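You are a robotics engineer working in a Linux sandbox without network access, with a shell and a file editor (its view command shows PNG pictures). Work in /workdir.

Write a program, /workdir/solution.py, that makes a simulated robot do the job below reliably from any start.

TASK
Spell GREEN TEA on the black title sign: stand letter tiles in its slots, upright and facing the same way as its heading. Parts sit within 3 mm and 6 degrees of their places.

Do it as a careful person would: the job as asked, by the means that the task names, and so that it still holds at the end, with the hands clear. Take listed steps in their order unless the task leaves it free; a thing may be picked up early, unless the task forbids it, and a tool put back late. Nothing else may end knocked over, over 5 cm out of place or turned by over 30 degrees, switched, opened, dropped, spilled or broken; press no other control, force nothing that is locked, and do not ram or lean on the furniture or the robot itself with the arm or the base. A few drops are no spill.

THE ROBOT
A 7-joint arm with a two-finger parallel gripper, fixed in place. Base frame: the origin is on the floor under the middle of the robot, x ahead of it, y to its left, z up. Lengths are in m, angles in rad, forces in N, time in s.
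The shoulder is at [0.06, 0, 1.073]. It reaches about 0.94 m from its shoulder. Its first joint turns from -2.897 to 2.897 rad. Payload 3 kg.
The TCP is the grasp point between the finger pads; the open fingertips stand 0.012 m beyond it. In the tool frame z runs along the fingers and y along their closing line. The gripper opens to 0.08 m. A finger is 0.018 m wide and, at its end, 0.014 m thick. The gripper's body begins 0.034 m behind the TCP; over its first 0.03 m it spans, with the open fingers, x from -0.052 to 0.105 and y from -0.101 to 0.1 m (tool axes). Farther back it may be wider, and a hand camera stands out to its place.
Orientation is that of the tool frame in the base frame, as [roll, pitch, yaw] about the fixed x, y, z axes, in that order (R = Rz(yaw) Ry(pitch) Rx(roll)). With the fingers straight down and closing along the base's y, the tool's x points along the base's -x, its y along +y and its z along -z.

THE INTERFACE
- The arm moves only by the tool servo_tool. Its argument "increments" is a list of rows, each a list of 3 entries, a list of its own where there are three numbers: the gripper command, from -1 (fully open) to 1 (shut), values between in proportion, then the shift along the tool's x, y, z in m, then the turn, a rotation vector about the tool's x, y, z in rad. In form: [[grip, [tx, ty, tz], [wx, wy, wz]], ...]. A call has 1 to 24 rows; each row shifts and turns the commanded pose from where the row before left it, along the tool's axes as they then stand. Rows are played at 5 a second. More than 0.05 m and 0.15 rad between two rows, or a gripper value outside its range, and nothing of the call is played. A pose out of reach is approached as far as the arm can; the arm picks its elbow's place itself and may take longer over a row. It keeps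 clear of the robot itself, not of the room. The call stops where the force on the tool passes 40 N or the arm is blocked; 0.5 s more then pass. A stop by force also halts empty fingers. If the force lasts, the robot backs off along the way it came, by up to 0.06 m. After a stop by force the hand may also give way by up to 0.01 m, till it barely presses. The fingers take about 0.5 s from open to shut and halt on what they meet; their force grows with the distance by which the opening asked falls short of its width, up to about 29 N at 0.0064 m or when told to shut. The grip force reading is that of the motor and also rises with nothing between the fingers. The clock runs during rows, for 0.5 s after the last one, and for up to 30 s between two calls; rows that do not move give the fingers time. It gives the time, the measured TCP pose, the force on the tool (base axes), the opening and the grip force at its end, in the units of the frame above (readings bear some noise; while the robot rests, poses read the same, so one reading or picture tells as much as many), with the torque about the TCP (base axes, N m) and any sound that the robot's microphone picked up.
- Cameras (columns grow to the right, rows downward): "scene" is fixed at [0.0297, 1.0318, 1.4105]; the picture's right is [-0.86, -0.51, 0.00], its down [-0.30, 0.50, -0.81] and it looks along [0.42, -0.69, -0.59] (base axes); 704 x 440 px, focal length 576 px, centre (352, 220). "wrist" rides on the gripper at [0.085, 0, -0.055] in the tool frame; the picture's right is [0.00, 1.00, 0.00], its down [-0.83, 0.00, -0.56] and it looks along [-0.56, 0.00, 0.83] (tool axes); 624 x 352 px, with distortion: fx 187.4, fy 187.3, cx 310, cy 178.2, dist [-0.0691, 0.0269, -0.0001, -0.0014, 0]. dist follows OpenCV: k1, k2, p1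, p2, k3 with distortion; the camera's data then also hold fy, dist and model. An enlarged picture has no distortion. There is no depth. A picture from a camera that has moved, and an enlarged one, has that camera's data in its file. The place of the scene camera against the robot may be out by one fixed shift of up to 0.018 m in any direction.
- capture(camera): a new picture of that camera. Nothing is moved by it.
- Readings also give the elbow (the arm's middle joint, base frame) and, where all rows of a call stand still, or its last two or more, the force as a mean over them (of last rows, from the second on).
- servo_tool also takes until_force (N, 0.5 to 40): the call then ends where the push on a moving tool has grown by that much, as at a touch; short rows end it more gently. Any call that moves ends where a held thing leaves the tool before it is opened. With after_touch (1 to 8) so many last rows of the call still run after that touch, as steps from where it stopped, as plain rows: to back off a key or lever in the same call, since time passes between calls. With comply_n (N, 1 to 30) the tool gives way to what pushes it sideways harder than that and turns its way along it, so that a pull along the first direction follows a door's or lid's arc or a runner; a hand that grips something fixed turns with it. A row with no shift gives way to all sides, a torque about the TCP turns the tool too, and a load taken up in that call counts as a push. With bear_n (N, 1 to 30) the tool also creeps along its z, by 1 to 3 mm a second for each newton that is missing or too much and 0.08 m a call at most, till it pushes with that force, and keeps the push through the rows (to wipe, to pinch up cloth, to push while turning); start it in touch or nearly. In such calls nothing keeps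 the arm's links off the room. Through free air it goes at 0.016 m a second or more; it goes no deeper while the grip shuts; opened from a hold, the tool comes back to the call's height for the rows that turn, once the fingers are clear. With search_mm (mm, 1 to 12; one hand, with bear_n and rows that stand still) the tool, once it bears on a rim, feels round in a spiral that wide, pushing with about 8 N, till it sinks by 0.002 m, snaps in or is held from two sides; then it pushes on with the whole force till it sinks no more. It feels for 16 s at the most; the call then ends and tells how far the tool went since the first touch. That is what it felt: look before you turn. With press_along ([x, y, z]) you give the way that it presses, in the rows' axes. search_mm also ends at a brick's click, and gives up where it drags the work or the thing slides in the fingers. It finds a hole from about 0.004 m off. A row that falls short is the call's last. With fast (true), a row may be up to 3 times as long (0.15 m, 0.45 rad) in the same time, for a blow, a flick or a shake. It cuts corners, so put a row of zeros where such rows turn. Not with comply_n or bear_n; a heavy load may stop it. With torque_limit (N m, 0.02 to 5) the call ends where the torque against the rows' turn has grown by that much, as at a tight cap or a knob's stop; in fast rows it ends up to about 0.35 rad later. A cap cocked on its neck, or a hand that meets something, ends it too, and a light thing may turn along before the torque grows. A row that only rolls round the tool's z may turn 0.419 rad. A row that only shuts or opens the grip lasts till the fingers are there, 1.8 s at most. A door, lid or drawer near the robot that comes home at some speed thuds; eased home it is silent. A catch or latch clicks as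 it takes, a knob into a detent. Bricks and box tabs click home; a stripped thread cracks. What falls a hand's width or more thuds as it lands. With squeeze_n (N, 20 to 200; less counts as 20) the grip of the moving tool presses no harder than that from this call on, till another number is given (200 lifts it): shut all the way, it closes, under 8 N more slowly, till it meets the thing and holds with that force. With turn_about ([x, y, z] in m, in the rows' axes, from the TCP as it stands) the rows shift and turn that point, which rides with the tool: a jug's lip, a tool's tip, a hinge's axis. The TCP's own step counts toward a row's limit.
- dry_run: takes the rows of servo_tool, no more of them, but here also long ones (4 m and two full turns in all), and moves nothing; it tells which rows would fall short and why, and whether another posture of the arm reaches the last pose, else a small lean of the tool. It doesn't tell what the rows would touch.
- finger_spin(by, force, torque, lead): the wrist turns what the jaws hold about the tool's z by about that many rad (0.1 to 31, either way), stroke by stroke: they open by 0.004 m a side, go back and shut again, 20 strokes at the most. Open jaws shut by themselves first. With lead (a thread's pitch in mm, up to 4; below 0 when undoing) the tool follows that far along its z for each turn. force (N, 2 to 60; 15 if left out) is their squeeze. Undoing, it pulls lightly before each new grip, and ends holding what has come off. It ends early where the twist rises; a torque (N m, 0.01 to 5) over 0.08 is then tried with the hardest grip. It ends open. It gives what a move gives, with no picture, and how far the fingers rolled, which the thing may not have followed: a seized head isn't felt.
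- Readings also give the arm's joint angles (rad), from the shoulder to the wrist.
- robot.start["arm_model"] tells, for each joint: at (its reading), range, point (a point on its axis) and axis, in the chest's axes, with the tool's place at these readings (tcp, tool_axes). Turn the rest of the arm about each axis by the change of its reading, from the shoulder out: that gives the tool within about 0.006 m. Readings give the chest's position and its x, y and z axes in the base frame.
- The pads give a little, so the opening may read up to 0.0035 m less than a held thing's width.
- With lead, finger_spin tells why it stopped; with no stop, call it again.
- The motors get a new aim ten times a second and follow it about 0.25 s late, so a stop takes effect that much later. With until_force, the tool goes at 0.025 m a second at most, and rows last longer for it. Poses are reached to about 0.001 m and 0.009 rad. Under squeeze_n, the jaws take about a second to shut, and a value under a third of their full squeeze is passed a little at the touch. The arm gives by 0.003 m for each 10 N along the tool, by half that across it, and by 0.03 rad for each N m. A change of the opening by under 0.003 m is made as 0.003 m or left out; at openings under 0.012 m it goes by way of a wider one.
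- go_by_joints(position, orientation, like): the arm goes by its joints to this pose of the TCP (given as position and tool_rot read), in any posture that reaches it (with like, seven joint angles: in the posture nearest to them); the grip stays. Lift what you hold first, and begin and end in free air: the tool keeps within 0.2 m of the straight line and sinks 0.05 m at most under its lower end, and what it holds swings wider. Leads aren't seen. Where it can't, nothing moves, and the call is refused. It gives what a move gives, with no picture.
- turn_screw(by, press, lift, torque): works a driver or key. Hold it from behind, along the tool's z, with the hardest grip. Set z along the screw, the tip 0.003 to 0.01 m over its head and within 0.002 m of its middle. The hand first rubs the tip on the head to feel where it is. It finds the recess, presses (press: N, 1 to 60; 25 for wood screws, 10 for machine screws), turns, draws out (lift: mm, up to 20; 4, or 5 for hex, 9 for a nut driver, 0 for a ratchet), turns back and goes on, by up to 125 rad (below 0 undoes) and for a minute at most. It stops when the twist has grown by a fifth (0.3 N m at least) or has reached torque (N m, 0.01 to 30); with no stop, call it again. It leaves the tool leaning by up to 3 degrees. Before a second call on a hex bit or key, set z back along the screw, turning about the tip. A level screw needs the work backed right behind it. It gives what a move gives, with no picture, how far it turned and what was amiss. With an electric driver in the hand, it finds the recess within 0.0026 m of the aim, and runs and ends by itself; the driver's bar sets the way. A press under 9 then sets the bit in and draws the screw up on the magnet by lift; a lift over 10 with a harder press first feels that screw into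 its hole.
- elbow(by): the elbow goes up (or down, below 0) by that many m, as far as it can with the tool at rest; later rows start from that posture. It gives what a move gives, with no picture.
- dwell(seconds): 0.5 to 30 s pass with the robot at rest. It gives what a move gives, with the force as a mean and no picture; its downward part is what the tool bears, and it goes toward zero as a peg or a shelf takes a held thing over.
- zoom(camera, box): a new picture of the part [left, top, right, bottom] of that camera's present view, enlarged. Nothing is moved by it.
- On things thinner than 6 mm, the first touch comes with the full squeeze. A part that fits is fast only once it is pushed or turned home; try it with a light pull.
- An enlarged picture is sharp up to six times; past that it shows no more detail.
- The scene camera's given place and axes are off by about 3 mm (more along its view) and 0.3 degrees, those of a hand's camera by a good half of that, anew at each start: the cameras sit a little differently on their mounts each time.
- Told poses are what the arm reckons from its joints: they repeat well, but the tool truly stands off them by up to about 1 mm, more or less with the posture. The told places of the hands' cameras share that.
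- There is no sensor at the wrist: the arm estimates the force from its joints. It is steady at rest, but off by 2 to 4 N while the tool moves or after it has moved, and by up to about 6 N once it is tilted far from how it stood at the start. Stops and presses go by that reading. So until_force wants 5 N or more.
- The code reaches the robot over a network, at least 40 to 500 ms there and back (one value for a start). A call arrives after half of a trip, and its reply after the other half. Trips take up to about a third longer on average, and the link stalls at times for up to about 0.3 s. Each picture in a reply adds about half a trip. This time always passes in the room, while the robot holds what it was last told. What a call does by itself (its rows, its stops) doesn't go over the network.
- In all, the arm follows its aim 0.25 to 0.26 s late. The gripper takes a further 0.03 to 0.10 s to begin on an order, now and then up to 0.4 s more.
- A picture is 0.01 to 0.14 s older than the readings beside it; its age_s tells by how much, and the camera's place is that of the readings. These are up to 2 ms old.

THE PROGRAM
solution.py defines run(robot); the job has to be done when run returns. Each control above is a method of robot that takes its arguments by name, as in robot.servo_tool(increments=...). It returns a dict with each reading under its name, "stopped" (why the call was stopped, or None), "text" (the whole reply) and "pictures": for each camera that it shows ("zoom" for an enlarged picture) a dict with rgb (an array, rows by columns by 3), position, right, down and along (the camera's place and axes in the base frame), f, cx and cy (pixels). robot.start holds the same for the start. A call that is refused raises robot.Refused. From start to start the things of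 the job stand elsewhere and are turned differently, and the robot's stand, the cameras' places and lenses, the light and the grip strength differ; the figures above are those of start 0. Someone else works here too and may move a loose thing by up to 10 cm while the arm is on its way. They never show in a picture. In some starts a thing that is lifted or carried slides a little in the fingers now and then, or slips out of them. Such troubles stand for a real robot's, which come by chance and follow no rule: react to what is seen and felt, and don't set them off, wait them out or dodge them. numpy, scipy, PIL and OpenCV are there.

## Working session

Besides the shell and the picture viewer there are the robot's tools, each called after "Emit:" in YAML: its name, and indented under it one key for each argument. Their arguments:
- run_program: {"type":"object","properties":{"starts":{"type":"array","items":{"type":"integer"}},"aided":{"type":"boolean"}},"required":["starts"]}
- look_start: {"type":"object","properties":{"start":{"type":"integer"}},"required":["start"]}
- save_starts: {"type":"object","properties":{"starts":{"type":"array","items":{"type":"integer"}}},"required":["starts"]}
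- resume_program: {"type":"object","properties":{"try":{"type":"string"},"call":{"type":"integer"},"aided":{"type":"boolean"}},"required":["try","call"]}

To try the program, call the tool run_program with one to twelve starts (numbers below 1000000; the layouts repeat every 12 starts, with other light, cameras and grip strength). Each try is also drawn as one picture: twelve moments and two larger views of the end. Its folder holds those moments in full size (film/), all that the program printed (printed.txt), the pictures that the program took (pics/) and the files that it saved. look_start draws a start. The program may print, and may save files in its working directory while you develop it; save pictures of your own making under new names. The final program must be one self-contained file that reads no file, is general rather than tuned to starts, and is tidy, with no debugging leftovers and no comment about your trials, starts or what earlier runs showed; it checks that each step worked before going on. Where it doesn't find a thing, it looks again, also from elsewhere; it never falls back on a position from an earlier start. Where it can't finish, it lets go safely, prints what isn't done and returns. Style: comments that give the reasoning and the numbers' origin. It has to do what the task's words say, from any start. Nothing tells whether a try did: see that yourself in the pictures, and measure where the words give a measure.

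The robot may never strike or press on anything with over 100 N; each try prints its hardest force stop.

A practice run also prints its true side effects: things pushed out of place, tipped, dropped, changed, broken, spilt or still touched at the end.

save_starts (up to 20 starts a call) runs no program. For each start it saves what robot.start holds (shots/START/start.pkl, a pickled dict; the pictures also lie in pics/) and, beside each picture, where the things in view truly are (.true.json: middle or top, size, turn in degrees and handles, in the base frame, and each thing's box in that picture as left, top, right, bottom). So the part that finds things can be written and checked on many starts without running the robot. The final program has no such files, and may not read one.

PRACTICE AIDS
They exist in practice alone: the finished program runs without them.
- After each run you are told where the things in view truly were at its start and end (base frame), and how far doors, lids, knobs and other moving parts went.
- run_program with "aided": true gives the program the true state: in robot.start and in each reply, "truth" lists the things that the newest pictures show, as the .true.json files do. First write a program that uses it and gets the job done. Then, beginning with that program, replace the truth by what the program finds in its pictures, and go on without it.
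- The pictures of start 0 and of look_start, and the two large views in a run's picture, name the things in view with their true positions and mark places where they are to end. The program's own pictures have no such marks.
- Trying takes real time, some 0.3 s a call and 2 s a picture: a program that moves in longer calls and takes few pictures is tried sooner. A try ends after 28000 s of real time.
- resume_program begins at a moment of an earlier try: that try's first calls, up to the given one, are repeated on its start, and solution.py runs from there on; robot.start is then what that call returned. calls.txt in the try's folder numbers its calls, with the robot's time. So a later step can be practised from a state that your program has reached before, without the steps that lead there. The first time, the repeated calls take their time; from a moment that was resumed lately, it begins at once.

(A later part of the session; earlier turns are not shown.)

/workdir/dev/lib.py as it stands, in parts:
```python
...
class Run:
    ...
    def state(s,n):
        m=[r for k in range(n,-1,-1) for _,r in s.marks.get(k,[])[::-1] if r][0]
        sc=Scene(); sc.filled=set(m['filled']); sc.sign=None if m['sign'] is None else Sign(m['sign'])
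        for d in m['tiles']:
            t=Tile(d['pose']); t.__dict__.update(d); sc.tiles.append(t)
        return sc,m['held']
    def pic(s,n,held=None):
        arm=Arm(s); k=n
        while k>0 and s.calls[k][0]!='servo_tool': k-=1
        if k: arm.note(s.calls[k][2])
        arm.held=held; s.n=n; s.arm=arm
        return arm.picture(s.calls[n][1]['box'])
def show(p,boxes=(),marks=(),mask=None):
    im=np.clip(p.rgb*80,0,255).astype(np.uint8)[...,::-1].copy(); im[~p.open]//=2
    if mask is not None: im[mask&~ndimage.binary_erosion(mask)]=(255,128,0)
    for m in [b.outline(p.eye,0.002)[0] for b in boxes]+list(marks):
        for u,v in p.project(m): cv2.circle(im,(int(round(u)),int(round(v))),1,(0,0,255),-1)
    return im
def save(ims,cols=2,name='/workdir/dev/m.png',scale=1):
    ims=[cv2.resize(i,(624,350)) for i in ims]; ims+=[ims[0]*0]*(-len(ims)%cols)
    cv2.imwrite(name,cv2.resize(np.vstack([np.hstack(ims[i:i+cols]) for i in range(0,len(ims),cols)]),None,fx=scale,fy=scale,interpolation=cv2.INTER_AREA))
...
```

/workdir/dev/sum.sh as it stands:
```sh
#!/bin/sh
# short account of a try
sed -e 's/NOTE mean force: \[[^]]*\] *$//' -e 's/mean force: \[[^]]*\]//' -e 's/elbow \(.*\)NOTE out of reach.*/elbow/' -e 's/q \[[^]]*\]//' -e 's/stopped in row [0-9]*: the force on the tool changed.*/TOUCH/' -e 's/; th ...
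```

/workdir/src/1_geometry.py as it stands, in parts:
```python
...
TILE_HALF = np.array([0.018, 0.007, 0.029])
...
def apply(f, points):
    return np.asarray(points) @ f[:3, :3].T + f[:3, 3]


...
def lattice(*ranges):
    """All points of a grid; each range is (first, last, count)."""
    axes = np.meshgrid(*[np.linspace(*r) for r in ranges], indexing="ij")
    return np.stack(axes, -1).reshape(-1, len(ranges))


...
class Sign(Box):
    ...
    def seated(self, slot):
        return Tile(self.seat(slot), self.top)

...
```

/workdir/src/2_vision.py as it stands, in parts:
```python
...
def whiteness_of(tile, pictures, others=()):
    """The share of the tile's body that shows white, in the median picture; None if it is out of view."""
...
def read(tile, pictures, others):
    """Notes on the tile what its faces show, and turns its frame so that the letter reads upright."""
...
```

Emit:
run_program:
  starts: [36,37,38,39,40,41,42,43,44,45,46,47]

```text
start 36: the program ran to its end; ended at 428 s after 295 calls; force stops 0; side effects: none; picture: runs/020_start36/film.png
truly, at the start (base frame, m): title sign middle [0.586, 0.528, 0.818], turned -79.0 degrees; letter g tile middle [0.816, 0.279, 0.829], turned 126.0 degrees; letter r tile middle [0.353, 0.69, 0.836], turned -51.0 degrees; letter e tile middle [0.294, 0.642, 0.836], turned -51.0 degrees; letter e tile middle [0.383, 0.653, 0.836], turned -51.0 degrees; letter n tile middle [0.74, 0.194, 0.836], turned -48.0 degrees; letter t tile middle [0.265, 0.678, 0.836], turned -51.0 degrees; letter e tile middle [0.734, 0.314, 0.836], turned -48.0 degrees; letter a tile middle [0.721, 0.152, 0.829], turned 124.0 degrees; letter m tile middle [0.324, 0.605, 0.836], turned -51.0 degrees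; oak letter rack middle [0.324, 0.666, 0.808], turned -51.0 degrees
truly, at the end (base frame, m): title sign middle [0.589, 0.528, 0.818], turned -79.0 degrees; letter g tile middle [0.559, 0.682, 0.851], turned -79.0 degrees; letter r tile middle [0.567, 0.641, 0.851], turned -78.0 degrees; letter e tile middle [0.576, 0.599, 0.851], turned -79.0 degrees; letter e tile middle [0.584, 0.558, 0.851], turned -79.0 degrees; letter n tile middle [0.592, 0.517, 0.851], turned -79.0 degrees; letter t tile middle [0.603, 0.456, 0.851], turned -79.0 degrees; letter e tile middle [0.612, 0.415, 0.851], turned -79.0 degrees; letter a tile middle [0.62, 0.374, 0.851], turned -79.0 degrees; letter m tile middle [0.327, 0.607, 0.836], turned -51.0 degrees; oak letter rack middle [0.326, 0.667, 0.808], turned -50.0 degrees
Looking again: the tile slipped out of the fingers.
GREEN TEA stands on the sign.
clock 428 cpu 24 calls 387

start 37: the program ran to its end; ended at 790 s after 440 calls; force stops 0; side effects: none; picture: runs/020_start37/film.png
truly, at the start (base frame, m): title sign middle [0.576, 0.485, 0.818], turned 98.0 degrees; letter g tile middle [0.771, 0.242, 0.829], turned -19.0 degrees; letter r tile middle [0.288, 0.697, 0.836], turned -42.0 degrees; letter e tile middle [0.237, 0.641, 0.836], turned -42.0 degrees; letter e tile middle [0.323, 0.666, 0.836], turned -42.0 degrees; letter n tile middle [0.716, 0.142, 0.836], turned -32.0 degrees; letter t tile middle [0.202, 0.673, 0.836], turned -42.0 degrees; letter e tile middle [0.713, 0.278, 0.829], turned -32.0 degrees; letter a tile middle [0.637, 0.192, 0.836], turned -32.0 degrees; letter k tile middle [0.676, 0.167, 0.836], turned -32.0 degrees; letter l tile middle [0.717, 0.231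, 0.836], turned -32.0 degrees; walnut letter rack middle [0.697, 0.199, 0.808], turned -32.0 degrees
truly, at the end (base frame, m): title sign middle [0.578, 0.485, 0.818], turned 98.0 degrees; letter g tile middle [0.602, 0.33, 0.851], turned 98.0 degrees; letter r tile middle [0.595, 0.372, 0.851], turned 98.0 degrees; letter e tile middle [0.562, 0.599, 0.851], turned 98.0 degrees; letter e tile middle [0.589, 0.413, 0.851], turned 98.0 degrees; letter n tile middle [0.577, 0.496, 0.851], turned 98.0 degrees; letter t tile middle [0.567, 0.557, 0.851], turned 98.0 degrees; letter e tile middle [0.583, 0.454, 0.851], turned 98.0 degrees; letter a tile middle [0.555, 0.64, 0.851], turned 98.0 degrees; letter m tile middle [0.272, 0.61, 0.836], turned -43.0 degrees; oak letter rack middle [0.263, 0.67, 0.808], turned -43.0 degrees
Looking again: the tile does not stand in its slot.
Looking again: the tile does not stand in its slot.
Looking again: the tile slipped out of the fingers.
GREEN TEA stands on the sign.
clock 790 cpu 52 calls 569

start 38: the program ran to its end; ended at 450 s after 307 calls; force stops 0; side effects: none; picture: runs/020_start38/film.png
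truly, at the start (base frame, m): title sign middle [0.711, 0.447, 0.818], turned -122.0 degrees; letter g tile middle [0.863, 0.283, 0.836], turned -43.0 degrees; letter r tile middle [0.392, 0.715, 0.836], turned -66.0 degrees; letter e tile middle [0.322, 0.683, 0.836], turned -66.0 degrees; letter e tile middle [0.411, 0.672, 0.836], turned -66.0 degrees; letter n tile middle [0.812, 0.227, 0.836], turned -43.0 degrees; letter t tile middle [0.303, 0.726, 0.836], turned -66.0 degrees; letter e tile middle [0.794, 0.347, 0.836], turned -43.0 degrees; letter a tile middle [0.743, 0.291, 0.836], turned -43.0 degrees; letter m tile middle [0.342, 0.641, 0.836], turned -66.0 degrees
truly, at the end (base frame, m): title sign middle [0.709, 0.449, 0.818], turned -117.0 degrees; letter g tile middle [0.781, 0.589, 0.851], turned -117.0 degrees; letter r tile middle [0.762, 0.552, 0.851], turned -117.0 degrees; letter e tile middle [0.743, 0.514, 0.851], turned -117.0 degrees; letter e tile middle [0.724, 0.476, 0.851], turned -116.0 degrees; letter n tile middle [0.705, 0.439, 0.851], turned -117.0 degrees; letter t tile middle [0.676, 0.384, 0.851], turned -117.0 degrees; letter e tile middle [0.657, 0.346, 0.851], turned -117.0 degrees; letter a tile middle [0.638, 0.309, 0.851], turned -117.0 degrees; letter m tile middle [0.343, 0.641, 0.836], turned -66.0 degrees
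GREEN TEA stands on the sign.
clock 450 cpu 20 calls 401

start 39: the program ran to its end; ended at 461 s after 274 calls; force stops 0; side effects: none; picture: runs/020_start39/film.png
truly, at the start (base frame, m): title sign middle [0.554, 0.555, 0.818], turned 77.0 degrees; letter g tile middle [0.787, 0.29, 0.836], turned -36.0 degrees; letter r tile middle [0.363, 0.701, 0.836], turned -54.0 degrees; letter e tile middle [0.302, 0.656, 0.836], turned -54.0 degrees; letter e tile middle [0.391, 0.663, 0.836], turned -54.0 degrees; letter n tile middle [0.785, 0.093, 0.829], turned -13.0 degrees; letter t tile middle [0.205, 0.672, 0.829], turned 129.0 degrees; letter e tile middle [0.711, 0.346, 0.836], turned -36.0 degrees; letter a tile middle [0.666, 0.284, 0.836], turned -36.0 degrees; letter k tile middle [0.704, 0.256, 0.836], turned -36.0 degrees
truly, at the end (base frame, m): title sign middle [0.553, 0.553, 0.818], turned 79.0 degrees; letter g tile middle [0.522, 0.399, 0.851], turned 79.0 degrees; letter r tile middle [0.53, 0.441, 0.851], turned 79.0 degrees; letter e tile middle [0.576, 0.667, 0.851], turned 79.0 degrees; letter e tile middle [0.539, 0.482, 0.851], turned 79.0 degrees; letter n tile middle [0.556, 0.564, 0.851], turned 79.0 degrees; letter t tile middle [0.568, 0.625, 0.851], turned 79.0 degrees; letter e tile middle [0.548, 0.523, 0.851], turned 79.0 degrees; letter a tile middle [0.584, 0.707, 0.851], turned 79.0 degrees; letter m tile middle [0.33, 0.618, 0.836], turned -54.0 degrees; oak letter rack middle [0.333, 0.679, 0.808], turned -54.0 degrees
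GREEN TEA stands on the sign.
clock 461 cpu 16 calls 356

start 40: the program ran to its end; ended at 445 s after 260 calls; force stops 0; side effects: none; picture: runs/020_start40/film.png
truly, at the start (base frame, m): title sign middle [0.602, 0.549, 0.818], turned -74.0 degrees; letter g tile middle [0.79, 0.233, 0.836], turned -41.0 degrees; letter r tile middle [0.29, 0.705, 0.836], turned -54.0 degrees; letter e tile middle [0.229, 0.659, 0.836], turned -54.0 degrees; letter e tile middle [0.318, 0.667, 0.836], turned -54.0 degrees; letter n tile middle [0.741, 0.175, 0.836], turned -41.0 degrees; letter t tile middle [0.201, 0.697, 0.836], turned -54.0 degrees; letter e tile middle [0.719, 0.294, 0.836], turned -41.0 degrees; letter a tile middle [0.669, 0.236, 0.836], turned -41.0 degrees; letter m tile middle [0.257, 0.622, 0.836], turned -54.0 degrees; oak letter rack middle [0.26, 0.682, 0.808], turned -54.0 degrees; letter s tile middle [0.262, 0.742, 0.836], turned -54.0 degrees
truly, at the end (base frame, m): title sign middle [0.604, 0.541, 0.818], turned -75.0 degrees; letter g tile middle [0.564, 0.692, 0.851], turned -75.0 degrees; letter r tile middle [0.575, 0.652, 0.851], turned -75.0 degrees; letter e tile middle [0.585, 0.612, 0.851], turned -75.0 degrees; letter e tile middle [0.596, 0.571, 0.851], turned -75.0 degrees; letter n tile middle [0.607, 0.53, 0.851], turned -75.0 degrees; letter t tile middle [0.622, 0.471, 0.851], turned -75.0 degrees; letter e tile middle [0.633, 0.429, 0.851], turned -75.0 degrees; letter a tile middle [0.643, 0.389, 0.851], turned -77.0 degrees; letter m tile middle [0.257, 0.622, 0.836], turned -54.0 degrees; oak letter rack middle [0.261, 0.683, 0.808], turned -54.0 degrees
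GREEN TEA stands on the sign.
clock 445 cpu 15 calls 342

start 41: the program ran to its end; ended at 443 s after 291 calls; force stops 0; side effects: none; picture: runs/020_start41/film.png
truly, at the start (base frame, m): title sign middle [0.521, 0.442, 0.818], turned 44.0 degrees; letter g tile middle [0.781, 0.064, 0.836], turned -49.0 degrees; letter r tile middle [0.396, 0.501, 0.836], turned -47.0 degrees; letter e tile middle [0.275, 0.467, 0.829], turned 134.0 degrees; letter e tile middle [0.428, 0.467, 0.836], turned -47.0 degrees; letter n tile middle [0.723, 0.015, 0.836], turned -49.0 degrees; letter t tile middle [0.317, 0.422, 0.829], turned -46.0 degrees; letter e tile middle [0.819, 0.122, 0.829], turned -78.0 degrees; letter a tile middle [0.662, 0.086, 0.836], turned -49.0 degrees; letter m tile middle [0.372, 0.415, 0.836], turned -47.0 degrees; oak letter rack middle [0.368, 0.476, 0.808], turned -47.0 degrees; letter s tile middle [0.364, 0.536, 0.836], turned -47.0 degrees; bottle cap middle [0.389, 0.692, 0.916], turned -35.0 degrees; bitters bottle middle [0.389, 0.692, 0.865], turned -35.0 degrees
truly, at the end (base frame, m): title sign middle [0.522, 0.441, 0.818], turned 44.0 degrees; letter g tile middle [0.408, 0.333, 0.851], turned 44.0 degrees; letter r tile middle [0.439, 0.362, 0.851], turned 44.0 degrees; letter e tile middle [0.47, 0.391, 0.851], turned 44.0 degrees; letter e tile middle [0.606, 0.521, 0.851], turned 44.0 degrees; letter n tile middle [0.53, 0.449, 0.851], turned 44.0 degrees; letter t tile middle [0.575, 0.492, 0.851], turned 44.0 degrees; letter e tile middle [0.5, 0.42, 0.851], turned 44.0 degrees; letter a tile middle [0.636, 0.55, 0.851], turned 44.0 degrees; letter m tile middle [0.375, 0.417,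 0.836], turned -45.0 degrees; letter s tile middle [0.364, 0.536, 0.836], turned -46.0 degrees; oak letter rack middle [0.37, 0.477, 0.808], turned -46.0 degrees; bottle cap middle [0.389, 0.692, 0.916], turned -35.0 degrees; bitters bottle middle [0.389, 0.692, 0.865], turned -35.0 degrees
GREEN TEA stands on the sign.
clock 443 cpu 18 calls 373

start 42: the program ran to its end; ended at 414 s after 274 calls; force stops 0; side effects: none; picture: runs/020_start42/film.png
truly, at the start (base frame, m): title sign middle [0.509, 0.467, 0.818], turned -34.0 degrees; letter g tile middle [0.738, 0.193, 0.836], turned -21.0 degrees; letter r tile middle [0.257, 0.673, 0.836], turned -35.0 degrees; letter e tile middle [0.214, 0.61, 0.836], turned -35.0 degrees; letter e tile middle [0.296, 0.646, 0.836], turned -35.0 degrees; letter n tile middle [0.711, 0.122, 0.836], turned -21.0 degrees; letter t tile middle [0.134, 0.62, 0.829], turned 147.0 degrees; letter e tile middle [0.65, 0.227, 0.836], turned -21.0 degrees; letter a tile middle [0.623, 0.156, 0.836], turned -21.0 degrees; letter m tile middle [0.253, 0.583, 0.836], turned -35.0 degrees; oak letter rack middle [0.236, 0.641, 0.808], turned -35.0 degrees; letter s tile middle [0.219, 0.699, 0.836], turned -35.0 degrees
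truly, at the end (base frame, m): title sign middle [0.509, 0.467, 0.818], turned -35.0 degrees; letter g tile middle [0.38, 0.556, 0.851], turned -34.0 degrees; letter r tile middle [0.414, 0.531, 0.851], turned -35.0 degrees; letter e tile middle [0.604, 0.401, 0.851], turned -35.0 degrees; letter e tile middle [0.449, 0.507, 0.851], turned -35.0 degrees; letter n tile middle [0.517, 0.46, 0.851], turned -34.0 degrees; letter t tile middle [0.569, 0.425, 0.851], turned -35.0 degrees; letter e tile middle [0.483, 0.484, 0.851], turned -35.0 degrees; letter a tile middle [0.638, 0.377, 0.851], turned -34.0 degrees; letter k tile middle [0.667, 0.139, 0.836], turned -21.0 degrees; letter l tile middle [0.694, 0.21, 0.836], turned -21.0 degrees; walnut letter rack middle [0.681, 0.175, 0.808], turned -21.0 degrees
Looking again: the tile slipped out of the fingers.
GREEN TEA stands on the sign.
clock 414 cpu 30 calls 358

start 43: the program ran to its end; ended at 528 s after 356 calls; force stops 0; side effects: none; picture: runs/020_start43/film.png
truly, at the start (base frame, m): title sign middle [0.504, 0.535, 0.818], turned -159.0 degrees; letter g tile middle [0.77, 0.249, 0.829], turned 129.0 degrees; letter r tile middle [0.153, 0.648, 0.829], turned -83.0 degrees; letter e tile middle [0.24, 0.621, 0.836], turned -67.0 degrees; letter e tile middle [0.328, 0.607, 0.836], turned -67.0 degrees; letter n tile middle [0.706, 0.152, 0.836], turned -45.0 degrees; letter t tile middle [0.222, 0.664, 0.836], turned -67.0 degrees; letter e tile middle [0.717, 0.3, 0.829], turned 140.0 degrees; letter a tile middle [0.593, 0.323, 0.829], turned 148.0 degrees; letter m tile middle [0.258, 0.578, 0.836], turned -67.0 degrees; oak letter rack middle [0.275, 0.636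, 0.808], turned -67.0 degrees; letter s tile middle [0.292, 0.694, 0.836], turned -67.0 degrees
truly, at the end (base frame, m): title sign middle [0.504, 0.536, 0.818], turned -159.0 degrees; letter g tile middle [0.651, 0.592, 0.851], turned -159.0 degrees; letter r tile middle [0.611, 0.577, 0.851], turned -159.0 degrees; letter e tile middle [0.572, 0.562, 0.851], turned -160.0 degrees; letter e tile middle [0.533, 0.547, 0.851], turned -159.0 degrees; letter n tile middle [0.493, 0.532, 0.851], turned -159.0 degrees; letter t tile middle [0.436, 0.511, 0.851], turned -159.0 degrees; letter e tile middle [0.396, 0.496, 0.851], turned -159.0 degrees; letter a tile middle [0.357, 0.481, 0.851], turned -159.0 degrees; letter k tile middle [0.674, 0.186, 0.836], turned -44.0 degrees; letter l tile middle [0.728, 0.24, 0.836], turned -44.0 degrees; walnut letter rack middle [0.701, 0.214, 0.808], turned -44.0 degrees; letter m tile middle [0.258, 0.578, 0.836], turned -67.0 degrees
Looking again: the tile slipped out of the fingers.
GREEN TEA stands on the sign.
clock 528 cpu 35 calls 462

start 44: the program ran to its end; ended at 514 s after 316 calls; force stops 0; side effects: none; picture: runs/020_start44/film.png
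truly, at the start (base frame, m): title sign middle [0.637, 0.481, 0.818], turned -179.0 degrees; letter g tile middle [0.893, 0.164, 0.836], turned -59.0 degrees; letter r tile middle [0.396, 0.634, 0.836], turned -42.0 degrees; letter e tile middle [0.344, 0.578, 0.836], turned -42.0 degrees; letter e tile middle [0.43, 0.602, 0.836], turned -43.0 degrees; letter n tile middle [0.848, 0.09, 0.829], turned -148.0 degrees; letter t tile middle [0.26, 0.604, 0.829], turned -72.0 degrees; letter e tile middle [0.845, 0.244, 0.836], turned -59.0 degrees; letter a tile middle [0.729, 0.217, 0.829], turned -68.0 degrees; letter m tile middle [0.379, 0.546, 0.836], turned -42.0 degrees; oak letter rack middle [0.37, 0.606, 0.808], turned -43.0 degrees; letter s tile middle [0.361, 0.665, 0.836], turned -42.0 degrees
truly, at the end (base frame, m): title sign middle [0.632, 0.48, 0.818], turned -179.0 degrees; letter g tile middle [0.789, 0.484, 0.851], turned -178.0 degrees; letter r tile middle [0.747, 0.483, 0.851], turned -179.0 degrees; letter e tile middle [0.705, 0.482, 0.851], turned -179.0 degrees; letter e tile middle [0.664, 0.481, 0.851], turned -179.0 degrees; letter n tile middle [0.621, 0.48, 0.851], turned -179.0 degrees; letter t tile middle [0.559, 0.478, 0.851], turned -179.0 degrees; letter e tile middle [0.517, 0.477, 0.851], turned -179.0 degrees; letter a tile middle [0.475, 0.476, 0.851], turned -179.0 degrees; letter k tile middle [0.771, 0.181, 0.836], turned -62.0 degrees; letter m tile middle [0.381, 0.547, 0.836], turned -42.0 degrees
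GREEN TEA stands on the sign.
clock 514 cpu 24 calls 411

start 45: the program ran to its end; ended at 464 s after 291 calls; force stops 0; side effects: none; picture: runs/020_start45/film.png
truly, at the start (base frame, m): title sign middle [0.476, 0.627, 0.818], turned 53.0 degrees; letter g tile middle [0.786, 0.262, 0.836], turned -65.0 degrees; letter r tile middle [0.302, 0.757, 0.836], turned -28.0 degrees; letter e tile middle [0.266, 0.69, 0.836], turned -28.0 degrees; letter e tile middle [0.344, 0.735, 0.836], turned -28.0 degrees; letter n tile middle [0.717, 0.23, 0.836], turned -65.0 degrees; letter t tile middle [0.225, 0.713, 0.836], turned -28.0 degrees; letter e tile middle [0.747, 0.347, 0.836], turned -65.0 degrees; letter a tile middle [0.678, 0.315, 0.836], turned -65.0 degrees
truly, at the end (base frame, m): title sign middle [0.478, 0.626, 0.818], turned 54.0 degrees; letter g tile middle [0.385, 0.5, 0.851], turned 53.0 degrees; letter r tile middle [0.41, 0.534, 0.851], turned 54.0 degrees; letter e tile middle [0.546, 0.718, 0.851], turned 54.0 degrees; letter e tile middle [0.435, 0.567, 0.851], turned 53.0 degrees; letter n tile middle [0.485, 0.635, 0.851], turned 54.0 degrees; letter t tile middle [0.521, 0.684, 0.851], turned 54.0 degrees; letter e tile middle [0.46, 0.601, 0.851], turned 54.0 degrees; letter a tile middle [0.571, 0.752, 0.851], turned 54.0 degrees; letter m tile middle [0.308, 0.668, 0.836], turned -28.0 degrees; oak letter rack middle [0.284, 0.724, 0.808], turned -28.0 degrees
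GREEN TEA stands on the sign.
clock 464 cpu 17 calls 373

start 46: the program ran to its end; ended at 446 s after 287 calls; force stops 0; side effects: none; picture: runs/020_start46/film.png
truly, at the start (base frame, m): title sign middle [0.532, 0.483, 0.818], turned -142.0 degrees; letter g tile middle [0.903, 0.117, 0.829], turned 133.0 degrees; letter r tile middle [0.4, 0.608, 0.829], turned -70.0 degrees; letter e tile middle [0.326, 0.512, 0.836], turned -43.0 degrees; letter e tile middle [0.412, 0.535, 0.836], turned -43.0 degrees; letter n tile middle [0.774, 0.039, 0.836], turned -55.0 degrees; letter t tile middle [0.292, 0.544, 0.836], turned -43.0 degrees; letter e tile middle [0.781, 0.159, 0.836], turned -55.0 degrees; letter a tile middle [0.719, 0.115, 0.836], turned -55.0 degrees; letter s tile middle [0.344, 0.6, 0.836], turned -43.0 degrees; letter m tile middle [0.36, 0.48, 0.836], turned -43.0 degrees; oak letter rack middle [0.352, 0.54, 0.808], turned -43.0 degrees
truly, at the end (base frame, m): title sign middle [0.533, 0.483, 0.818], turned -142.0 degrees; letter g tile middle [0.658, 0.579, 0.851], turned -142.0 degrees; letter r tile middle [0.624, 0.553, 0.851], turned -142.0 degrees; letter e tile middle [0.592, 0.527, 0.851], turned -142.0 degrees; letter e tile middle [0.558, 0.501, 0.851], turned -143.0 degrees; letter n tile middle [0.524, 0.476, 0.851], turned -142.0 degrees; letter t tile middle [0.475, 0.439, 0.851], turned -142.0 degrees; letter e tile middle [0.442, 0.413, 0.851], turned -142.0 degrees; letter a tile middle [0.409, 0.387, 0.851], turned -142.0 degrees; letter m tile middle [0.36, 0.48, 0.836], turned -44.0 degrees; oak letter rack middle [0.353, 0.541, 0.808], turned -45.0 degrees
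truly, parts that move: middle toy truck wheel turns from 0 (shut) to 360 (open) degrees: -0 at the start, -0 to -0 on the way, -0 at the end
GREEN TEA stands on the sign.
clock 446 cpu 19 calls 371

start 47: the program ran to its end; ended at 439 s after 277 calls; force stops 0; side effects: none; picture: runs/020_start47/film.png
truly, at the start (base frame, m): title sign middle [0.608, 0.468, 0.818], turned -88.0 degrees; letter g tile middle [0.84, 0.113, 0.836], turned -51.0 degrees; letter r tile middle [0.348, 0.568, 0.836], turned -45.0 degrees; letter e tile middle [0.294, 0.514, 0.836], turned -45.0 degrees; letter e tile middle [0.255, 0.613, 0.829], turned -148.0 degrees; letter n tile middle [0.781, 0.065, 0.836], turned -51.0 degrees; letter t tile middle [0.261, 0.547, 0.836], turned -45.0 degrees; letter e tile middle [0.78, 0.186, 0.836], turned -51.0 degrees; letter a tile middle [0.721, 0.138, 0.836], turned -51.0 degrees; letter m tile middle [0.327, 0.481, 0.836], turned -45.0 degrees; oak letter rack middle [0.321, 0.541, 0.808], turned -45.0 degrees; letter s tile middle [0.315, 0.601, 0.836], turned -45.0 degrees
truly, at the end (base frame, m): title sign middle [0.609, 0.465, 0.818], turned -88.0 degrees; letter g tile middle [0.603, 0.622, 0.851], turned -88.0 degrees; letter r tile middle [0.605, 0.58, 0.851], turned -88.0 degrees; letter e tile middle [0.606, 0.538, 0.851], turned -88.0 degrees; letter e tile middle [0.613, 0.35, 0.851], turned -88.0 degrees; letter n tile middle [0.609, 0.454, 0.851], turned -88.0 degrees; letter t tile middle [0.611, 0.392, 0.851], turned -88.0 degrees; letter e tile middle [0.608, 0.496, 0.851], turned -88.0 degrees; letter a tile middle [0.614, 0.308, 0.851], turned -88.0 degrees; letter m tile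 middle [0.327, 0.481, 0.836], turned -44.0 degrees; oak letter rack middle [0.32, 0.54, 0.808], turned -44.0 degrees; letter s tile middle [0.313, 0.601, 0.836], turned -44.0 degrees
GREEN TEA stands on the sign.
clock 439 cpu 21 calls 364
```

```bash
cd /workdir && ls runs/020_start37 && sh dev/sum.sh runs/020_start37 170 '|> take |check_seated|< measure_held|lower_into' | head -70
```

```text
calls.txt
film
film.png
log.pkl
pics
printed.txt
solution.py
trace.txt
  24.1 > slide_sign [1072] [7]
  73.3 > take Tile[A 0.91 (0.6397 0.1904 0.8332 yaw -33.3 tilt 0.0) up [-0. -0.  1.] rim 0.816 sc 1.00] Grip[c 0.00 (0.6397 0.1904 0.8512 yaw 146.7 tilt 0.0) open 0.034 s
  90.5 < measure_held True [ 0.41 -0.46 17.97] [-0.12  0.2   0.01]
  90.5 > lower_into 7
  99.7 < lower_into True 
 102.7 > check_seated 7
 113.9 > slide_sign [(0.5763 0.4874 0.8141 yaw 98.2 tilt 0.0) (0.5721 0.4806 0.8141 yaw 98.2 tilt 0.0) (0.5678 0.4738 0.8141 yaw 98.2 tilt 0.0) (0.5635 0.4670 0.8140 yaw 
 154.2 > take Tile[E 0.93 (0.2353 0.6420 0.8327 yaw -43.1 tilt 0.0) up [-0.  0.  1.] rim 0.816 sc 1.00] Grip[c 0.00 (0.2353 0.6420 0.8507 yaw 136.9 tilt 0.0) open 0.034 s
 178.1 < measure_held True [-6.59 -0.5  15.64] [-0.19 -0.2   0.13]
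 178.1 > lower_into 6
 187.1 < lower_into True 
 190.3 > check_seated 6
 198.9 > take Tile[T 0.99 (0.2006 0.6738 0.8324 yaw -43.2 tilt 0.0) up [0. 0. 1.] rim 0.816 sc 1.00] Grip[c 0.00 (0.2006 0.6738 0.8504 yaw 136.8 tilt 0.0) open 0.034 sp 0
 222.6 < measure_held True [-5.51 -0.51 18.83] [-0.09  0.27  0.07]
 222.6 > lower_into 5
 231.3 < lower_into True 
 234.7 > check_seated 5
 246.7 > take Tile[N 0.94 (0.7190 0.1399 0.8327 yaw -33.6 tilt 0.0) up [ 0. -0.  1.] rim 0.816 sc 1.00] Grip[c 0.00 (0.7190 0.1399 0.8507 yaw 146.4 tilt 0.0) open 0.034 s
 264.6 < measure_held True [ 0.51 -0.46 17.45] [-0.12  0.56  0.01]
 264.6 > lower_into 4
 273.4 < lower_into True 
 276.4 > check_seated 4
 286.3 > take Tile[E 0.89 (0.7114 0.2781 0.8257 yaw -33.1 tilt 0.0) up [-0.  0.  1.] rim 0.800 sc 1.00] Grip[c 0.30 (0.7047 0.2825 0.8437 yaw 146.9 tilt 0.0) open 0.034 s
 309.4 < measure_held True [-13.68  -0.51  18.43] [-0.17  1.05  0.13]
 309.4 > lower_into 3
 318.1 < lower_into True 
 320.9 > check_seated 3
 323.1 ! check_seated the tile does not stand in its slot
 356.7 > stand_up Tile[None 0.00 (0.5862 0.4558 0.8453 yaw 96.8 tilt 0.0) up [0. 0. 1.] rim 0.816 sc 1.00]
 371.5 > stand_up Tile[E 0.94 (0.5829 0.4563 0.8478 yaw 97.8 tilt 0.0) up [-0. -0.  1.] rim 0.816 sc 1.00]
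 371.5 > take Tile[E 0.94 (0.5829 0.4563 0.8478 yaw 97.8 tilt 0.0) up [-0. -0.  1.] rim 0.816 sc 1.00] Grip[c 0.00 (0.5829 0.4563 0.8658 yaw -82.2 tilt 0.0) open 0.034 sp
 381.5 > set_down (0.4500 0.4500 0.8290 yaw -40.9 tilt 0.0)
 386.9 < measure_held True [-1.69 -0.5  18.23] [-0.08 -0.35  0.01]
 399.7 > take Tile[E 0.93 (0.4510 0.4508 0.8258 yaw -42.2 tilt 0.0) up [ 0. -0.  1.] rim 0.800 sc 1.00] Grip[c 0.00 (0.4510 0.4509 0.8438 yaw 137.8 tilt 0.0) open 0.034 s
 417.6 < measure_held True [ 0.45 -0.56 17.47] [0.11 0.54 0.  ]
 417.6 > lower_into 3
 426.5 < lower_into True 
 429.3 > check_seated 3
 431.5 ! check_seated the tile does not stand in its slot
 463.4 > stand_up Tile[None 0.00 (0.5880 0.4564 0.8441 yaw 95.0 tilt 0.0) up [-0.  0.  1.] rim 0.816 sc 0.98]
 477.2 > stand_up Tile[E 0.93 (0.5829 0.4563 0.8475 yaw 97.5 tilt 0.0) up [-0. -0.  1.] rim 0.816 sc 1.00]
 477.2 > take Tile[E 0.93 (0.5829 0.4563 0.8475 yaw 97.5 tilt 0.0) up [-0. -0.  1.] rim 0.816 sc 1.00] Grip[c 0.00 (0.5829 0.4563 0.8655 yaw -82.5 tilt 0.0) open 0.034 sp
 487.2 > set_down (0.4500 0.4500 0.8290 yaw -40.9 tilt 0.0)
 492.7 < measure_held True [-1.17 -0.47 16.47] [-0.2  -0.45  0.01]
 506.5 > take Tile[E 0.93 (0.4502 0.4507 0.8257 yaw -42.3 tilt 0.0) up [-0. -0.  1.] rim 0.800 sc 1.00] Grip[c 0.00 (0.4502 0.4507 0.8437 yaw 137.7 tilt 0.0) open 0.034 s
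 524.0 < measure_held True [-0.17 -0.46 17.23] [-0.16 -0.15  0.01]
 524.0 > lower_into 3
 532.8 < lower_into True 
 535.6 > check_seated 3
 547.5 > take Tile[E 0.93 (0.3252 0.6633 0.8331 yaw -43.4 tilt 0.0) up [ 0. -0.  1.] rim 0.816 sc 1.00] Grip[c 0.00 (0.3252 0.6633 0.8511 yaw 136.6 tilt 0.0) open 0.034 s
 568.0 < measure_held True [-0.9  -0.46 19.66] [-0.14  0.15  0.  ]
 568.0 > lower_into 2
 576.8 < lower_into True 
 580.0 > check_seated 2
 589.4 > take Tile[R 0.93 (0.2909 0.6968 0.8330 yaw -42.6 tilt 0.0) up [-0. -0.  1.] rim 0.816 sc 1.00] Grip[c 0.00 (0.2910 0.6968 0.8510 yaw -42.6 tilt 0.0) open 0.034 s
 604.7       #344 24 [0.2946, 0.6938, 0.9504] F [-1.3, 0.8, -0.2] w 0.0  stopped in row 4: the held thing left the tool; the commanded pose is now the measured one 
 647.0 > take Tile[R 0.93 (0.2849 0.7015 0.8369 yaw -42.9 tilt 17.0) up [0.29 0.   0.96] rim 0.800 sc 0.93] Grip[c 0.30 (0.2810 0.7050 0.8542 yaw -42.9 tilt 11.9) open 0.
 660.5 > set_down (0.4000 0.5500 0.8290 yaw -31.7 tilt 0.0)
 663.4 < measure_held True [-0.65 -0.52 19.87] [-0.08  5.02  0.04]
 681.5 > take Tile[R 0.95 (0.4081 0.5450 0.8257 yaw -32.5 tilt 0.0) up [-0. -0.  1.] rim 0.800 sc 1.00] Grip[c 0.00 (0.4081 0.5450 0.8437 yaw -32.5 tilt 0.0) open 0.034 s
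 707.8 < measure_held True [-7.87 -0.48 17.63] [ 0.06 -2.87 -0.01]
 707.8 > lower_into 1
 716.7 < lower_into True 
 719.5 > check_seated 1
 735.6 > take Tile[G 0.88 (0.7693 0.2425 0.8254 yaw -20.5 tilt 0.0) up [-0.  0.  1.] rim 0.800 sc 1.00] Grip[c 0.00 (0.7693 0.2425 0.8434 yaw -20.5 tilt 0.0) open 0.034 s
 759.3 < measure_held True [-1.89 -0.51 18.74] [-0.04 -0.41 -0.  ]
 759.3 > lower_into 0
 770.3       #429 3 [0.6018, 0.3282, 0.8663] F [-1.1, -0.1, 1.7] w 0.0141  stopped in row 3: it sank and bears again, or is held from two sides  | the tool went since the
 770.3 < lower_into True 
 773.1 > check_seated 0
```

```bash
cd /workdir && for s in 38 40 44 36; do echo == $s; grep -E '> slide|< slide|< locate_sign|< measure_sign' runs/020_start$s/trace.txt | cut -c1-130 | awk '/slide/{print prev; print; n=2; next} n>0{print; n--} {prev=$0}' | uniq; done
```

```text
== 38
  19.9 < locate_sign  (0.7109 0.4441 0.8177 yaw -121.9 tilt 0.1)set()
  19.9 > slide_sign [25] [0 1 2 3]
  33.1 < measure_sign  (0.7128 0.4442 0.8169 yaw -121.9 tilt 0.1)
  61.3 < locate_sign  (0.6238 0.4473 0.8152 yaw -86.6 tilt 0.2)set()
  61.3 < slide_sign True 
  61.3 < locate_sign  (0.6238 0.4473 0.8152 yaw -86.6 tilt 0.2)set()
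  61.3 > slide_sign [93] [0 1 2 3]
  66.8 < measure_sign  (0.6254 0.4473 0.8161 yaw -86.5 tilt 0.1)
  87.2 < locate_sign  (0.6057 0.4283 0.8155 yaw -81.5 tilt 0.2)set()
  87.2 < slide_sign True 
 146.3 < measure_sign  (0.6077 0.4285 0.8165 yaw -81.6 tilt 0.1)
 183.7 < measure_sign  (0.6081 0.4284 0.8161 yaw -81.7 tilt 0.1)
 249.0 < measure_sign  (0.6081 0.4280 0.8164 yaw -81.7 tilt 0.1)
 262.5 > slide_back
 270.2 < locate_sign  (0.6058 0.4274 0.8159 yaw -81.7 tilt 0.1){0, 1, 2, 3}
 270.2 > slide_sign [16] []
 276.3 < measure_sign  (0.6078 0.4275 0.8169 yaw -81.7 tilt 0.1)
 302.7 < locate_sign  (0.7102 0.4469 0.8155 yaw -117.2 tilt 0.0){0, 1, 2, 3}
 302.7 < slide_sign True 
 323.7 < measure_sign  (0.7110 0.4466 0.8165 yaw -117.3 tilt 0.0)
 354.6 < measure_sign  (0.7110 0.4466 0.8167 yaw -117.2 tilt 0.1)
== 40
  23.2 < locate_sign  (0.6055 0.5509 0.8168 yaw -73.7 tilt 0.2)set()
  23.2 > slide_sign [807] [0 1 2]
  36.9 < measure_sign  (0.6028 0.5519 0.8174 yaw -73.8 tilt 0.1)
  62.3 < locate_sign  (0.5503 0.4905 0.8180 yaw -73.8 tilt 0.1)set()
  62.3 < slide_sign True 
  87.7 < measure_sign  (0.5479 0.4923 0.8165 yaw -74.0 tilt 0.1)
 124.9 < measure_sign  (0.5482 0.4919 0.8175 yaw -73.9 tilt 0.1)
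 160.3 < measure_sign  (0.5483 0.4920 0.8173 yaw -73.9 tilt 0.1)
 173.9 > slide_back
 182.8 < locate_sign  (0.5510 0.4909 0.8174 yaw -74.0 tilt 0.2){0, 1, 2}
 182.8 > slide_sign [10] []
 190.4 < measure_sign  (0.5485 0.4921 0.8171 yaw -73.9 tilt 0.2)
 216.3 < locate_sign  (0.6076 0.5507 0.8183 yaw -73.9 tilt 0.1){0, 1, 2}
 216.3 < slide_sign True 
 239.5 < measure_sign  (0.6055 0.5522 0.8174 yaw -74.0 tilt 0.1)
 275.2 < measure_sign  (0.6058 0.5523 0.8173 yaw -74.1 tilt 0.1)
== 44
  18.7 < locate_sign  (0.6358 0.4816 0.8175 yaw -179.0 tilt 0.0)set()
  18.7 > slide_sign [311] [0 1 2]
  32.5 < measure_sign  (0.6360 0.4820 0.8180 yaw -179.0 tilt 0.2)
  54.7 < locate_sign  (0.5760 0.4221 0.8168 yaw 175.6 tilt 0.2)set()
  54.7 < slide_sign True 
 147.5 < measure_sign  (0.5777 0.4209 0.8176 yaw 175.7 tilt 0.2)
 193.4 < measure_sign  (0.5761 0.4218 0.8175 yaw 175.6 tilt 0.1)
 231.2 < measure_sign  (0.5763 0.4220 0.8173 yaw 175.6 tilt 0.1)
 242.8 > slide_back
 250.2 < locate_sign  (0.5761 0.4218 0.8171 yaw 175.6 tilt 0.1){0, 1, 2}
 250.2 > slide_sign [10] []
 257.8 < measure_sign  (0.5761 0.4225 0.8174 yaw 175.6 tilt 0.2)
 280.6 < locate_sign  (0.6358 0.4833 0.8173 yaw -179.1 tilt 0.6){0, 1, 2}
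 280.6 < slide_sign True 
 307.1 < measure_sign  (0.6360 0.4837 0.8171 yaw -179.2 tilt 0.5)
 340.5 < measure_sign  (0.6356 0.4834 0.8189 yaw -179.3 tilt 0.4)
== 36
  18.9 < locate_sign  (0.5893 0.5268 0.8166 yaw -78.7 tilt 0.0)set()
  18.9 > slide_sign [356] [0 1]
  30.9 < measure_sign  (0.5885 0.5281 0.8160 yaw -78.6 tilt 0.0)
  52.2 < locate_sign  (0.5524 0.4855 0.8166 yaw -72.6 tilt 0.0)set()
  52.2 < slide_sign True 
  97.3 < measure_sign  (0.5514 0.4873 0.8162 yaw -72.7 tilt 0.1)
 126.9 < measure_sign  (0.5518 0.4869 0.8160 yaw -72.7 tilt 0.1)
 142.2 > slide_back
 150.2 < locate_sign  (0.5528 0.4857 0.8160 yaw -72.6 tilt 0.0){0, 1}
 150.2 > slide_sign [7] []
 157.0 < measure_sign  (0.5516 0.4869 0.8158 yaw -72.6 tilt 0.1)
 179.4 < locate_sign  (0.5920 0.5268 0.8165 yaw -78.8 tilt 0.2){0, 1}
 179.4 < slide_sign True 
 198.2 < measure_sign  (0.5913 0.5282 0.8155 yaw -78.9 tilt 0.2)
 226.7 < measure_sign  (0.5911 0.5276 0.8166 yaw -78.9 tilt 0.2)
```

View /workdir/runs/020_start37/film.png

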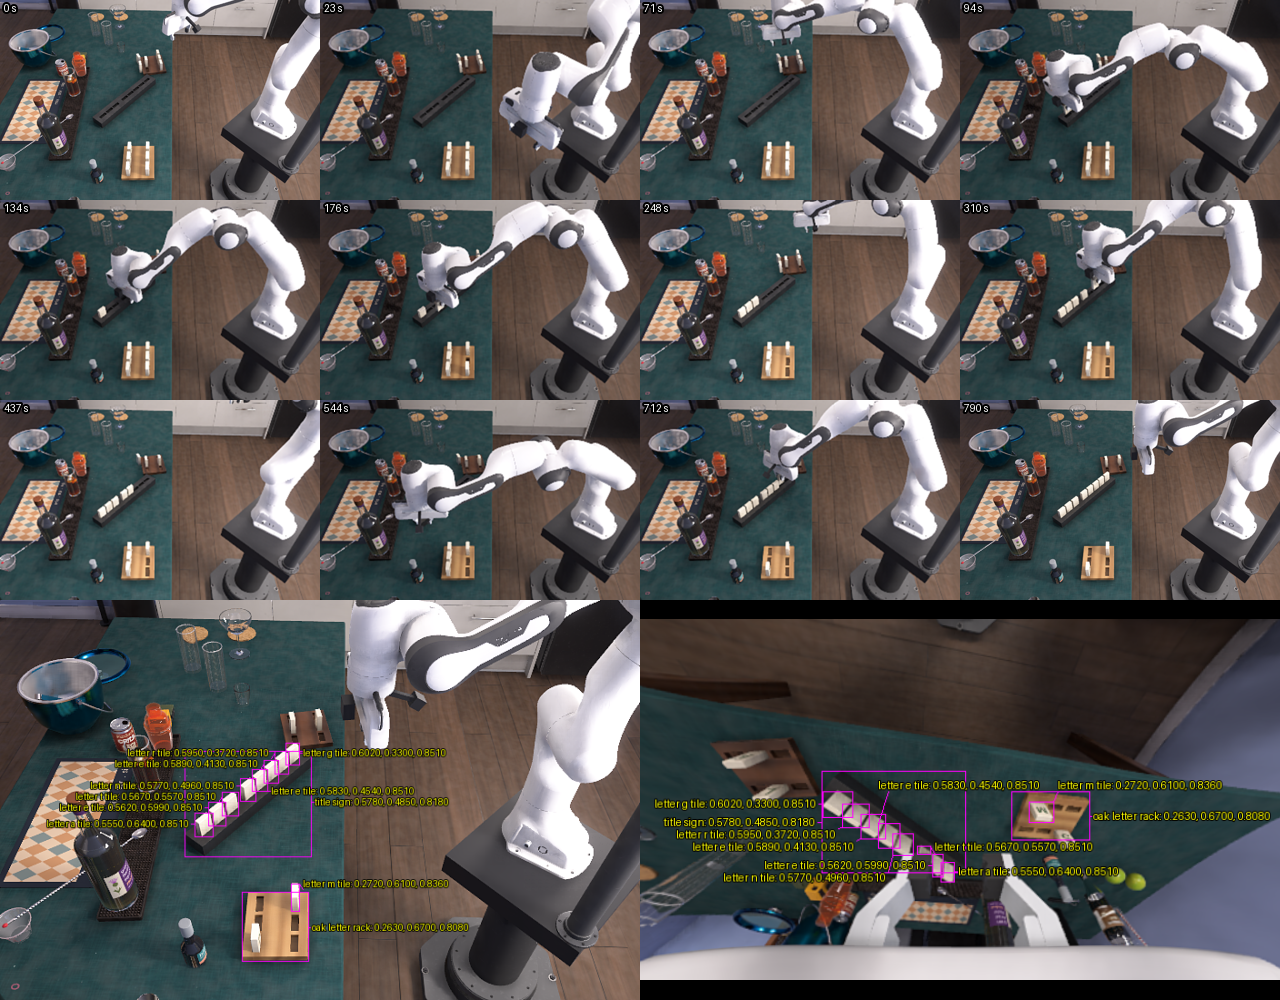

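```bash
cd /workdir && cat dev/lib.py | head -70; cat dev/t15.py; grep -A4 '> check_seated 3' runs/020_start37/trace.txt | cut -c1-160
```

```text
import sys,pickle,time,glob,re,os
from PIL import Image
exec(''.join(open(f).read() for f in sorted(glob.glob('/workdir/src/[1-9]_*.py'))))
np.set_printoptions(precision=2,suppress=True,linewidth=200)
class Run:
    Refused=KeyError
    def __init__(s,name):
        s.dir='/workdir/runs/'+name; s.log=pickle.load(open(s.dir+'/log.pkl','rb')); s.calls={}; s.marks={}
        files=sorted(glob.glob(s.dir+'/pics/*_zoom.png'),key=lambda f:int(os.path.basename(f).split('_')[0])); n=0; k=0; s.file={}
        for name,kw,rep in s.log[1:]:
            if name=='mark': s.marks.setdefault(n,[]).append((kw,rep)); continue
            n+=1; s.calls[n]=(name,kw,rep)
            if name=='zoom': s.file[n]=files[k] if k<len(files) else None; k+=1
        s.start=s.log[0][2]
    def zoom(s,camera,box):
        rep=s.calls[s.n][2]; z=dict(rep['pictures']['zoom']); z['rgb']=np.array(Image.open(s.file[s.n]).convert('RGB')); return {'pictures':{'zoom':z}}
    def state(s,n):
        m=[r for k in range(n,-1,-1) for _,r in s.marks.get(k,[])[::-1] if r][0]
        sc=Scene(); sc.filled=set(m['filled']); sc.sign=None if m['sign'] is None else Sign(m['sign'])
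        for d in m['tiles']:
            t=Tile(d['pose']); t.__dict__.update(d); sc.tiles.append(t)
        return sc,m['held']
    def pic(s,n,held=None):
        arm=Arm(s); k=n
        while k>0 and s.calls[k][0]!='servo_tool': k-=1
        if k: arm.note(s.calls[k][2])
        arm.held=held; s.n=n; s.arm=arm
        return arm.picture(s.calls[n][1]['box'])
def show(p,boxes=(),marks=(),mask=None):
    im=np.clip(p.rgb*80,0,255).astype(np.uint8)[...,::-1].copy(); im[~p.open]//=2
    if mask is not None: im[mask&~ndimage.binary_erosion(mask)]=(255,128,0)
    for m in [b.outline(p.eye,0.002)[0] for b in boxes]+list(marks):
        for u,v in p.project(m): cv2.circle(im,(int(round(u)),int(round(v))),1,(0,0,255),-1)
    return im
def save(ims,cols=2,name='/workdir/dev/m.png',scale=1):
    ims=[cv2.resize(i,(624,350)) for i in ims]; ims+=[ims[0]*0]*(-len(ims)%cols)
    cv2.imwrite(name,cv2.resize(np.vstack([np.hstack(ims[i:i+cols]) for i in range(0,len(ims),cols)]),None,fx=scale,fy=scale,interpolation=cv2.INTER_AREA))
def zooms_after(r,t0,count):
    out=[]
    for l in open(r.dir+'/trace.txt'):
        m=re.match(r' *([\d.]+) +#(\d+) zoom',l)
        if m and float(m.group(1))>=t0: out.append(int(m.group(2)))
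    return out[:count]
exec(open('/workdir/dev/lib.py').read())
import collections
C=collections.Counter(); ims=[]; M=[]
for name in sorted(os.listdir('runs')):
    if name[:3] not in ('009','010','011','014','016'): continue
    r=Run(name); slot=None
    for l in open(r.dir+'/trace.txt'):
        m=re.search(r'> check_seated (\d)',l)
        if m: slot=int(m.group(1))
        m=re.search(r'#(\d+) zoom',l)
        if m and slot is not None:
            n=int(m.group(1)); sc,_=r.state(n); sc.filled.discard(slot); p=r.pic(n); t=sc.seated(slot); seat=t.pose
            front=-t.pose[:3,1]@unit(p.eye-t.centre)
            share=fit_tile(t,[p],sc.boxes(),[0.002]*3+[0.02]*3,(0.003,0.002,0.001))
            read(t,[p],sc.boxes())
            k=('front' if front>0.25 else 'back' if front<-0.25 else 'edge', 'none' if t.letter is None else 'ok' if t.letter==WORD[slot] and apart(t.pose,seat)[1]<0.5 else 'WRONG')
            C[k]+=1; M.append((share,*(1000*apply(inverse(seat),t.centre)),np.degrees(apart(t.pose,seat)[1])))
            if k[1]=='WRONG' or k==('front','none'): print(name,n,WORD[slot],t.letter,t.match,front); ims.append(show(p,[t]))
            slot=None
print(C); M=np.array(M); print(np.percentile(M,[0,5,50,95,100],axis=0))
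if ims: save(ims[:8],4,scale=0.6)
 320.9 > check_seated 3
 323.1       #181 7 [0.6628, 0.4675, 0.9708] F [-0.2, 0.0, 0.3] w 0.0279 q [0.49, 0.81, 0.27, 1.14, -0.19, 1.2, -0.98]  NOTE mean force: [-0.13, 0.14, 0.49]
 323.1       #182 zoom {'camera': 'wrist', 'box': [362, 114, 438, 195]}
 323.1 ! check_seated the tile does not stand in its slot
 323.1 ! seat the tile does not stand in its slot
--
 429.3 > check_seated 3
 431.5       #244 7 [0.6618, 0.4668, 0.9727] F [-0.8, 0.2, 0.1] w 0.0279 q [0.48, 0.82, 0.28, 1.12, -0.21, 1.23, -0.96]  NOTE mean force: [-0.19, -0.04, 0.35]
 431.5       #245 zoom {'camera': 'wrist', 'box': [360, 115, 434, 194]}
 431.5 ! check_seated the tile does not stand in its slot
 431.5 ! seat the tile does not stand in its slot
--
 535.6 > check_seated 3
 537.8       #306 7 [0.6628, 0.4679, 0.9703] F [0.5, 0.2, 0.2] w 0.0279 q [0.7, 0.81, -0.06, 1.11, 0.04, 1.22, -1.07]  NOTE mean force: [0.44, 0.13, 0.16]
 537.8       #307 zoom {'camera': 'wrist', 'box': [361, 117, 436, 197]}
 537.8 < work_on True 
 537.8 > work_on 2
```

```bash
cd /workdir && cat > /tmp/a.py <<'EOF'
exec(open('/workdir/dev/lib.py').read())
r=Run('020_start37'); ims=[]
for n in (182,245,307):
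    sc,_=r.state(n); sc.filled.discard(3); p=r.pic(n); t=sc.sign.seated(3)
    print(n,whiteness_of(t,[p]), p.counter.mean())
    pts=apply(t.pose, lattice((-0.7, 0.7, 4), (-0.4, 0.4, 2), (-0.8, 0.8, 6)) * TILE_HALF); pts=pts[pts[:,2]>t.rim+0.003]
    ims.append(show(p,[t],[pts],p.tile))
    print(np.round(p.rgb[p.rgb.shape[0]//2,::p.rgb.shape[1]//12],2).tolist())
save(ims,3,scale=0.7)
# whiteness over all seated checks
W=[]
for name in sorted(os.listdir('runs')):
    if name[:3] not in ('020',): continue
    r=Run(name); slot=None
    for l in open(r.dir+'/trace.txt'):
        m=re.search(r'> check_seated (\d)',l)
        if m: slot=int(m.group(1))
        m=re.search(r'#(\d+) zoom',l)
        if m and slot is not None:
            n=int(m.group(1)); sc,_=r.state(n); p=r.pic(n); W.append(round(float(whiteness_of(sc.sign.seated(slot),[p])),2)); slot=None
print(sorted(W)[:20],len(W))
EOF
python /tmp/a.py
```

```text
182 0.88738894 0.5708928571428571
[[0.38999998569488525, 0.5899999737739563, 0.6100000143051147], [0.2199999988079071, 0.33000001311302185, 0.3499999940395355], [0.3499999940395355, 0.4000000059604645, 0.4300000071525574], [0.550000011920929, 0.550000011920929, 0.550000011920929], [1.0299999713897705, 1.059999942779541, 1.0399999618530273], [0.5899999737739563, 0.699999988079071, 0.6299999952316284], [2.8399999141693115, 2.950000047683716, 2.8399999141693115], [0.6499999761581421, 0.9800000190734863, 1.0], [0.6200000047683716, 0.9900000095367432, 1.0099999904632568], [0.6499999761581421, 1.0299999713897705, 1.0399999618530273], [0.6700000166893005, 1.0700000524520874, 1.0800000429153442], [0.6700000166893005, 1.0700000524520874, 1.0800000429153442]]
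245 0.86476916 0.5731272893772894
[[0.38999998569488525, 0.5899999737739563, 0.6299999952316284], [0.2199999988079071, 0.3400000035762787, 0.3700000047683716], [0.3499999940395355, 0.4000000059604645, 0.4399999976158142], [0.5400000214576721, 0.5600000023841858, 0.5699999928474426], [1.0, 1.0299999713897705, 1.0399999618530273], [1.0499999523162842, 1.1200000047683716, 1.0800000429153442], [2.7799999713897705, 2.9200000762939453, 2.8399999141693115], [0.6499999761581421, 1.0, 1.0199999809265137], [0.6200000047683716, 1.0, 1.0199999809265137], [0.6499999761581421, 1.0299999713897705, 1.059999942779541], [0.6700000166893005, 1.090000033378601, 1.100000023841858], [0.6700000166893005, 1.0499999523162842, 1.0499999523162842]]
307 1.0 0.5749267399267399
[[0.38999998569488525, 0.5899999737739563, 0.6299999952316284], [0.20999999344348907, 0.3400000035762787, 0.3700000047683716], [0.3499999940395355, 0.4000000059604645, 0.4300000071525574], [0.5299999713897705, 0.5400000214576721, 0.550000011920929], [1.0199999809265137, 1.0299999713897705, 1.0299999713897705], [1.3799999952316284, 1.409999966621399, 1.409999966621399], [2.8299999237060547, 2.940000057220459, 2.809999942779541], [0.6200000047683716, 0.9800000190734863, 0.9900000095367432], [0.6100000143051147, 0.9800000190734863, 1.0099999904632568], [0.6399999856948853, 1.0199999809265137, 1.0499999523162842], [0.6899999976158142, 1.100000023841858, 1.1200000047683716], [0.6899999976158142, 1.090000033378601, 1.100000023841858]]
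[0.86, 0.89, 0.97, 0.97, 0.97, 0.99, 1.0, 1.0, 1.0, 1.0, 1.0, 1.0, 1.0, 1.0, 1.0, 1.0, 1.0, 1.0, 1.0, 1.0] 98
```

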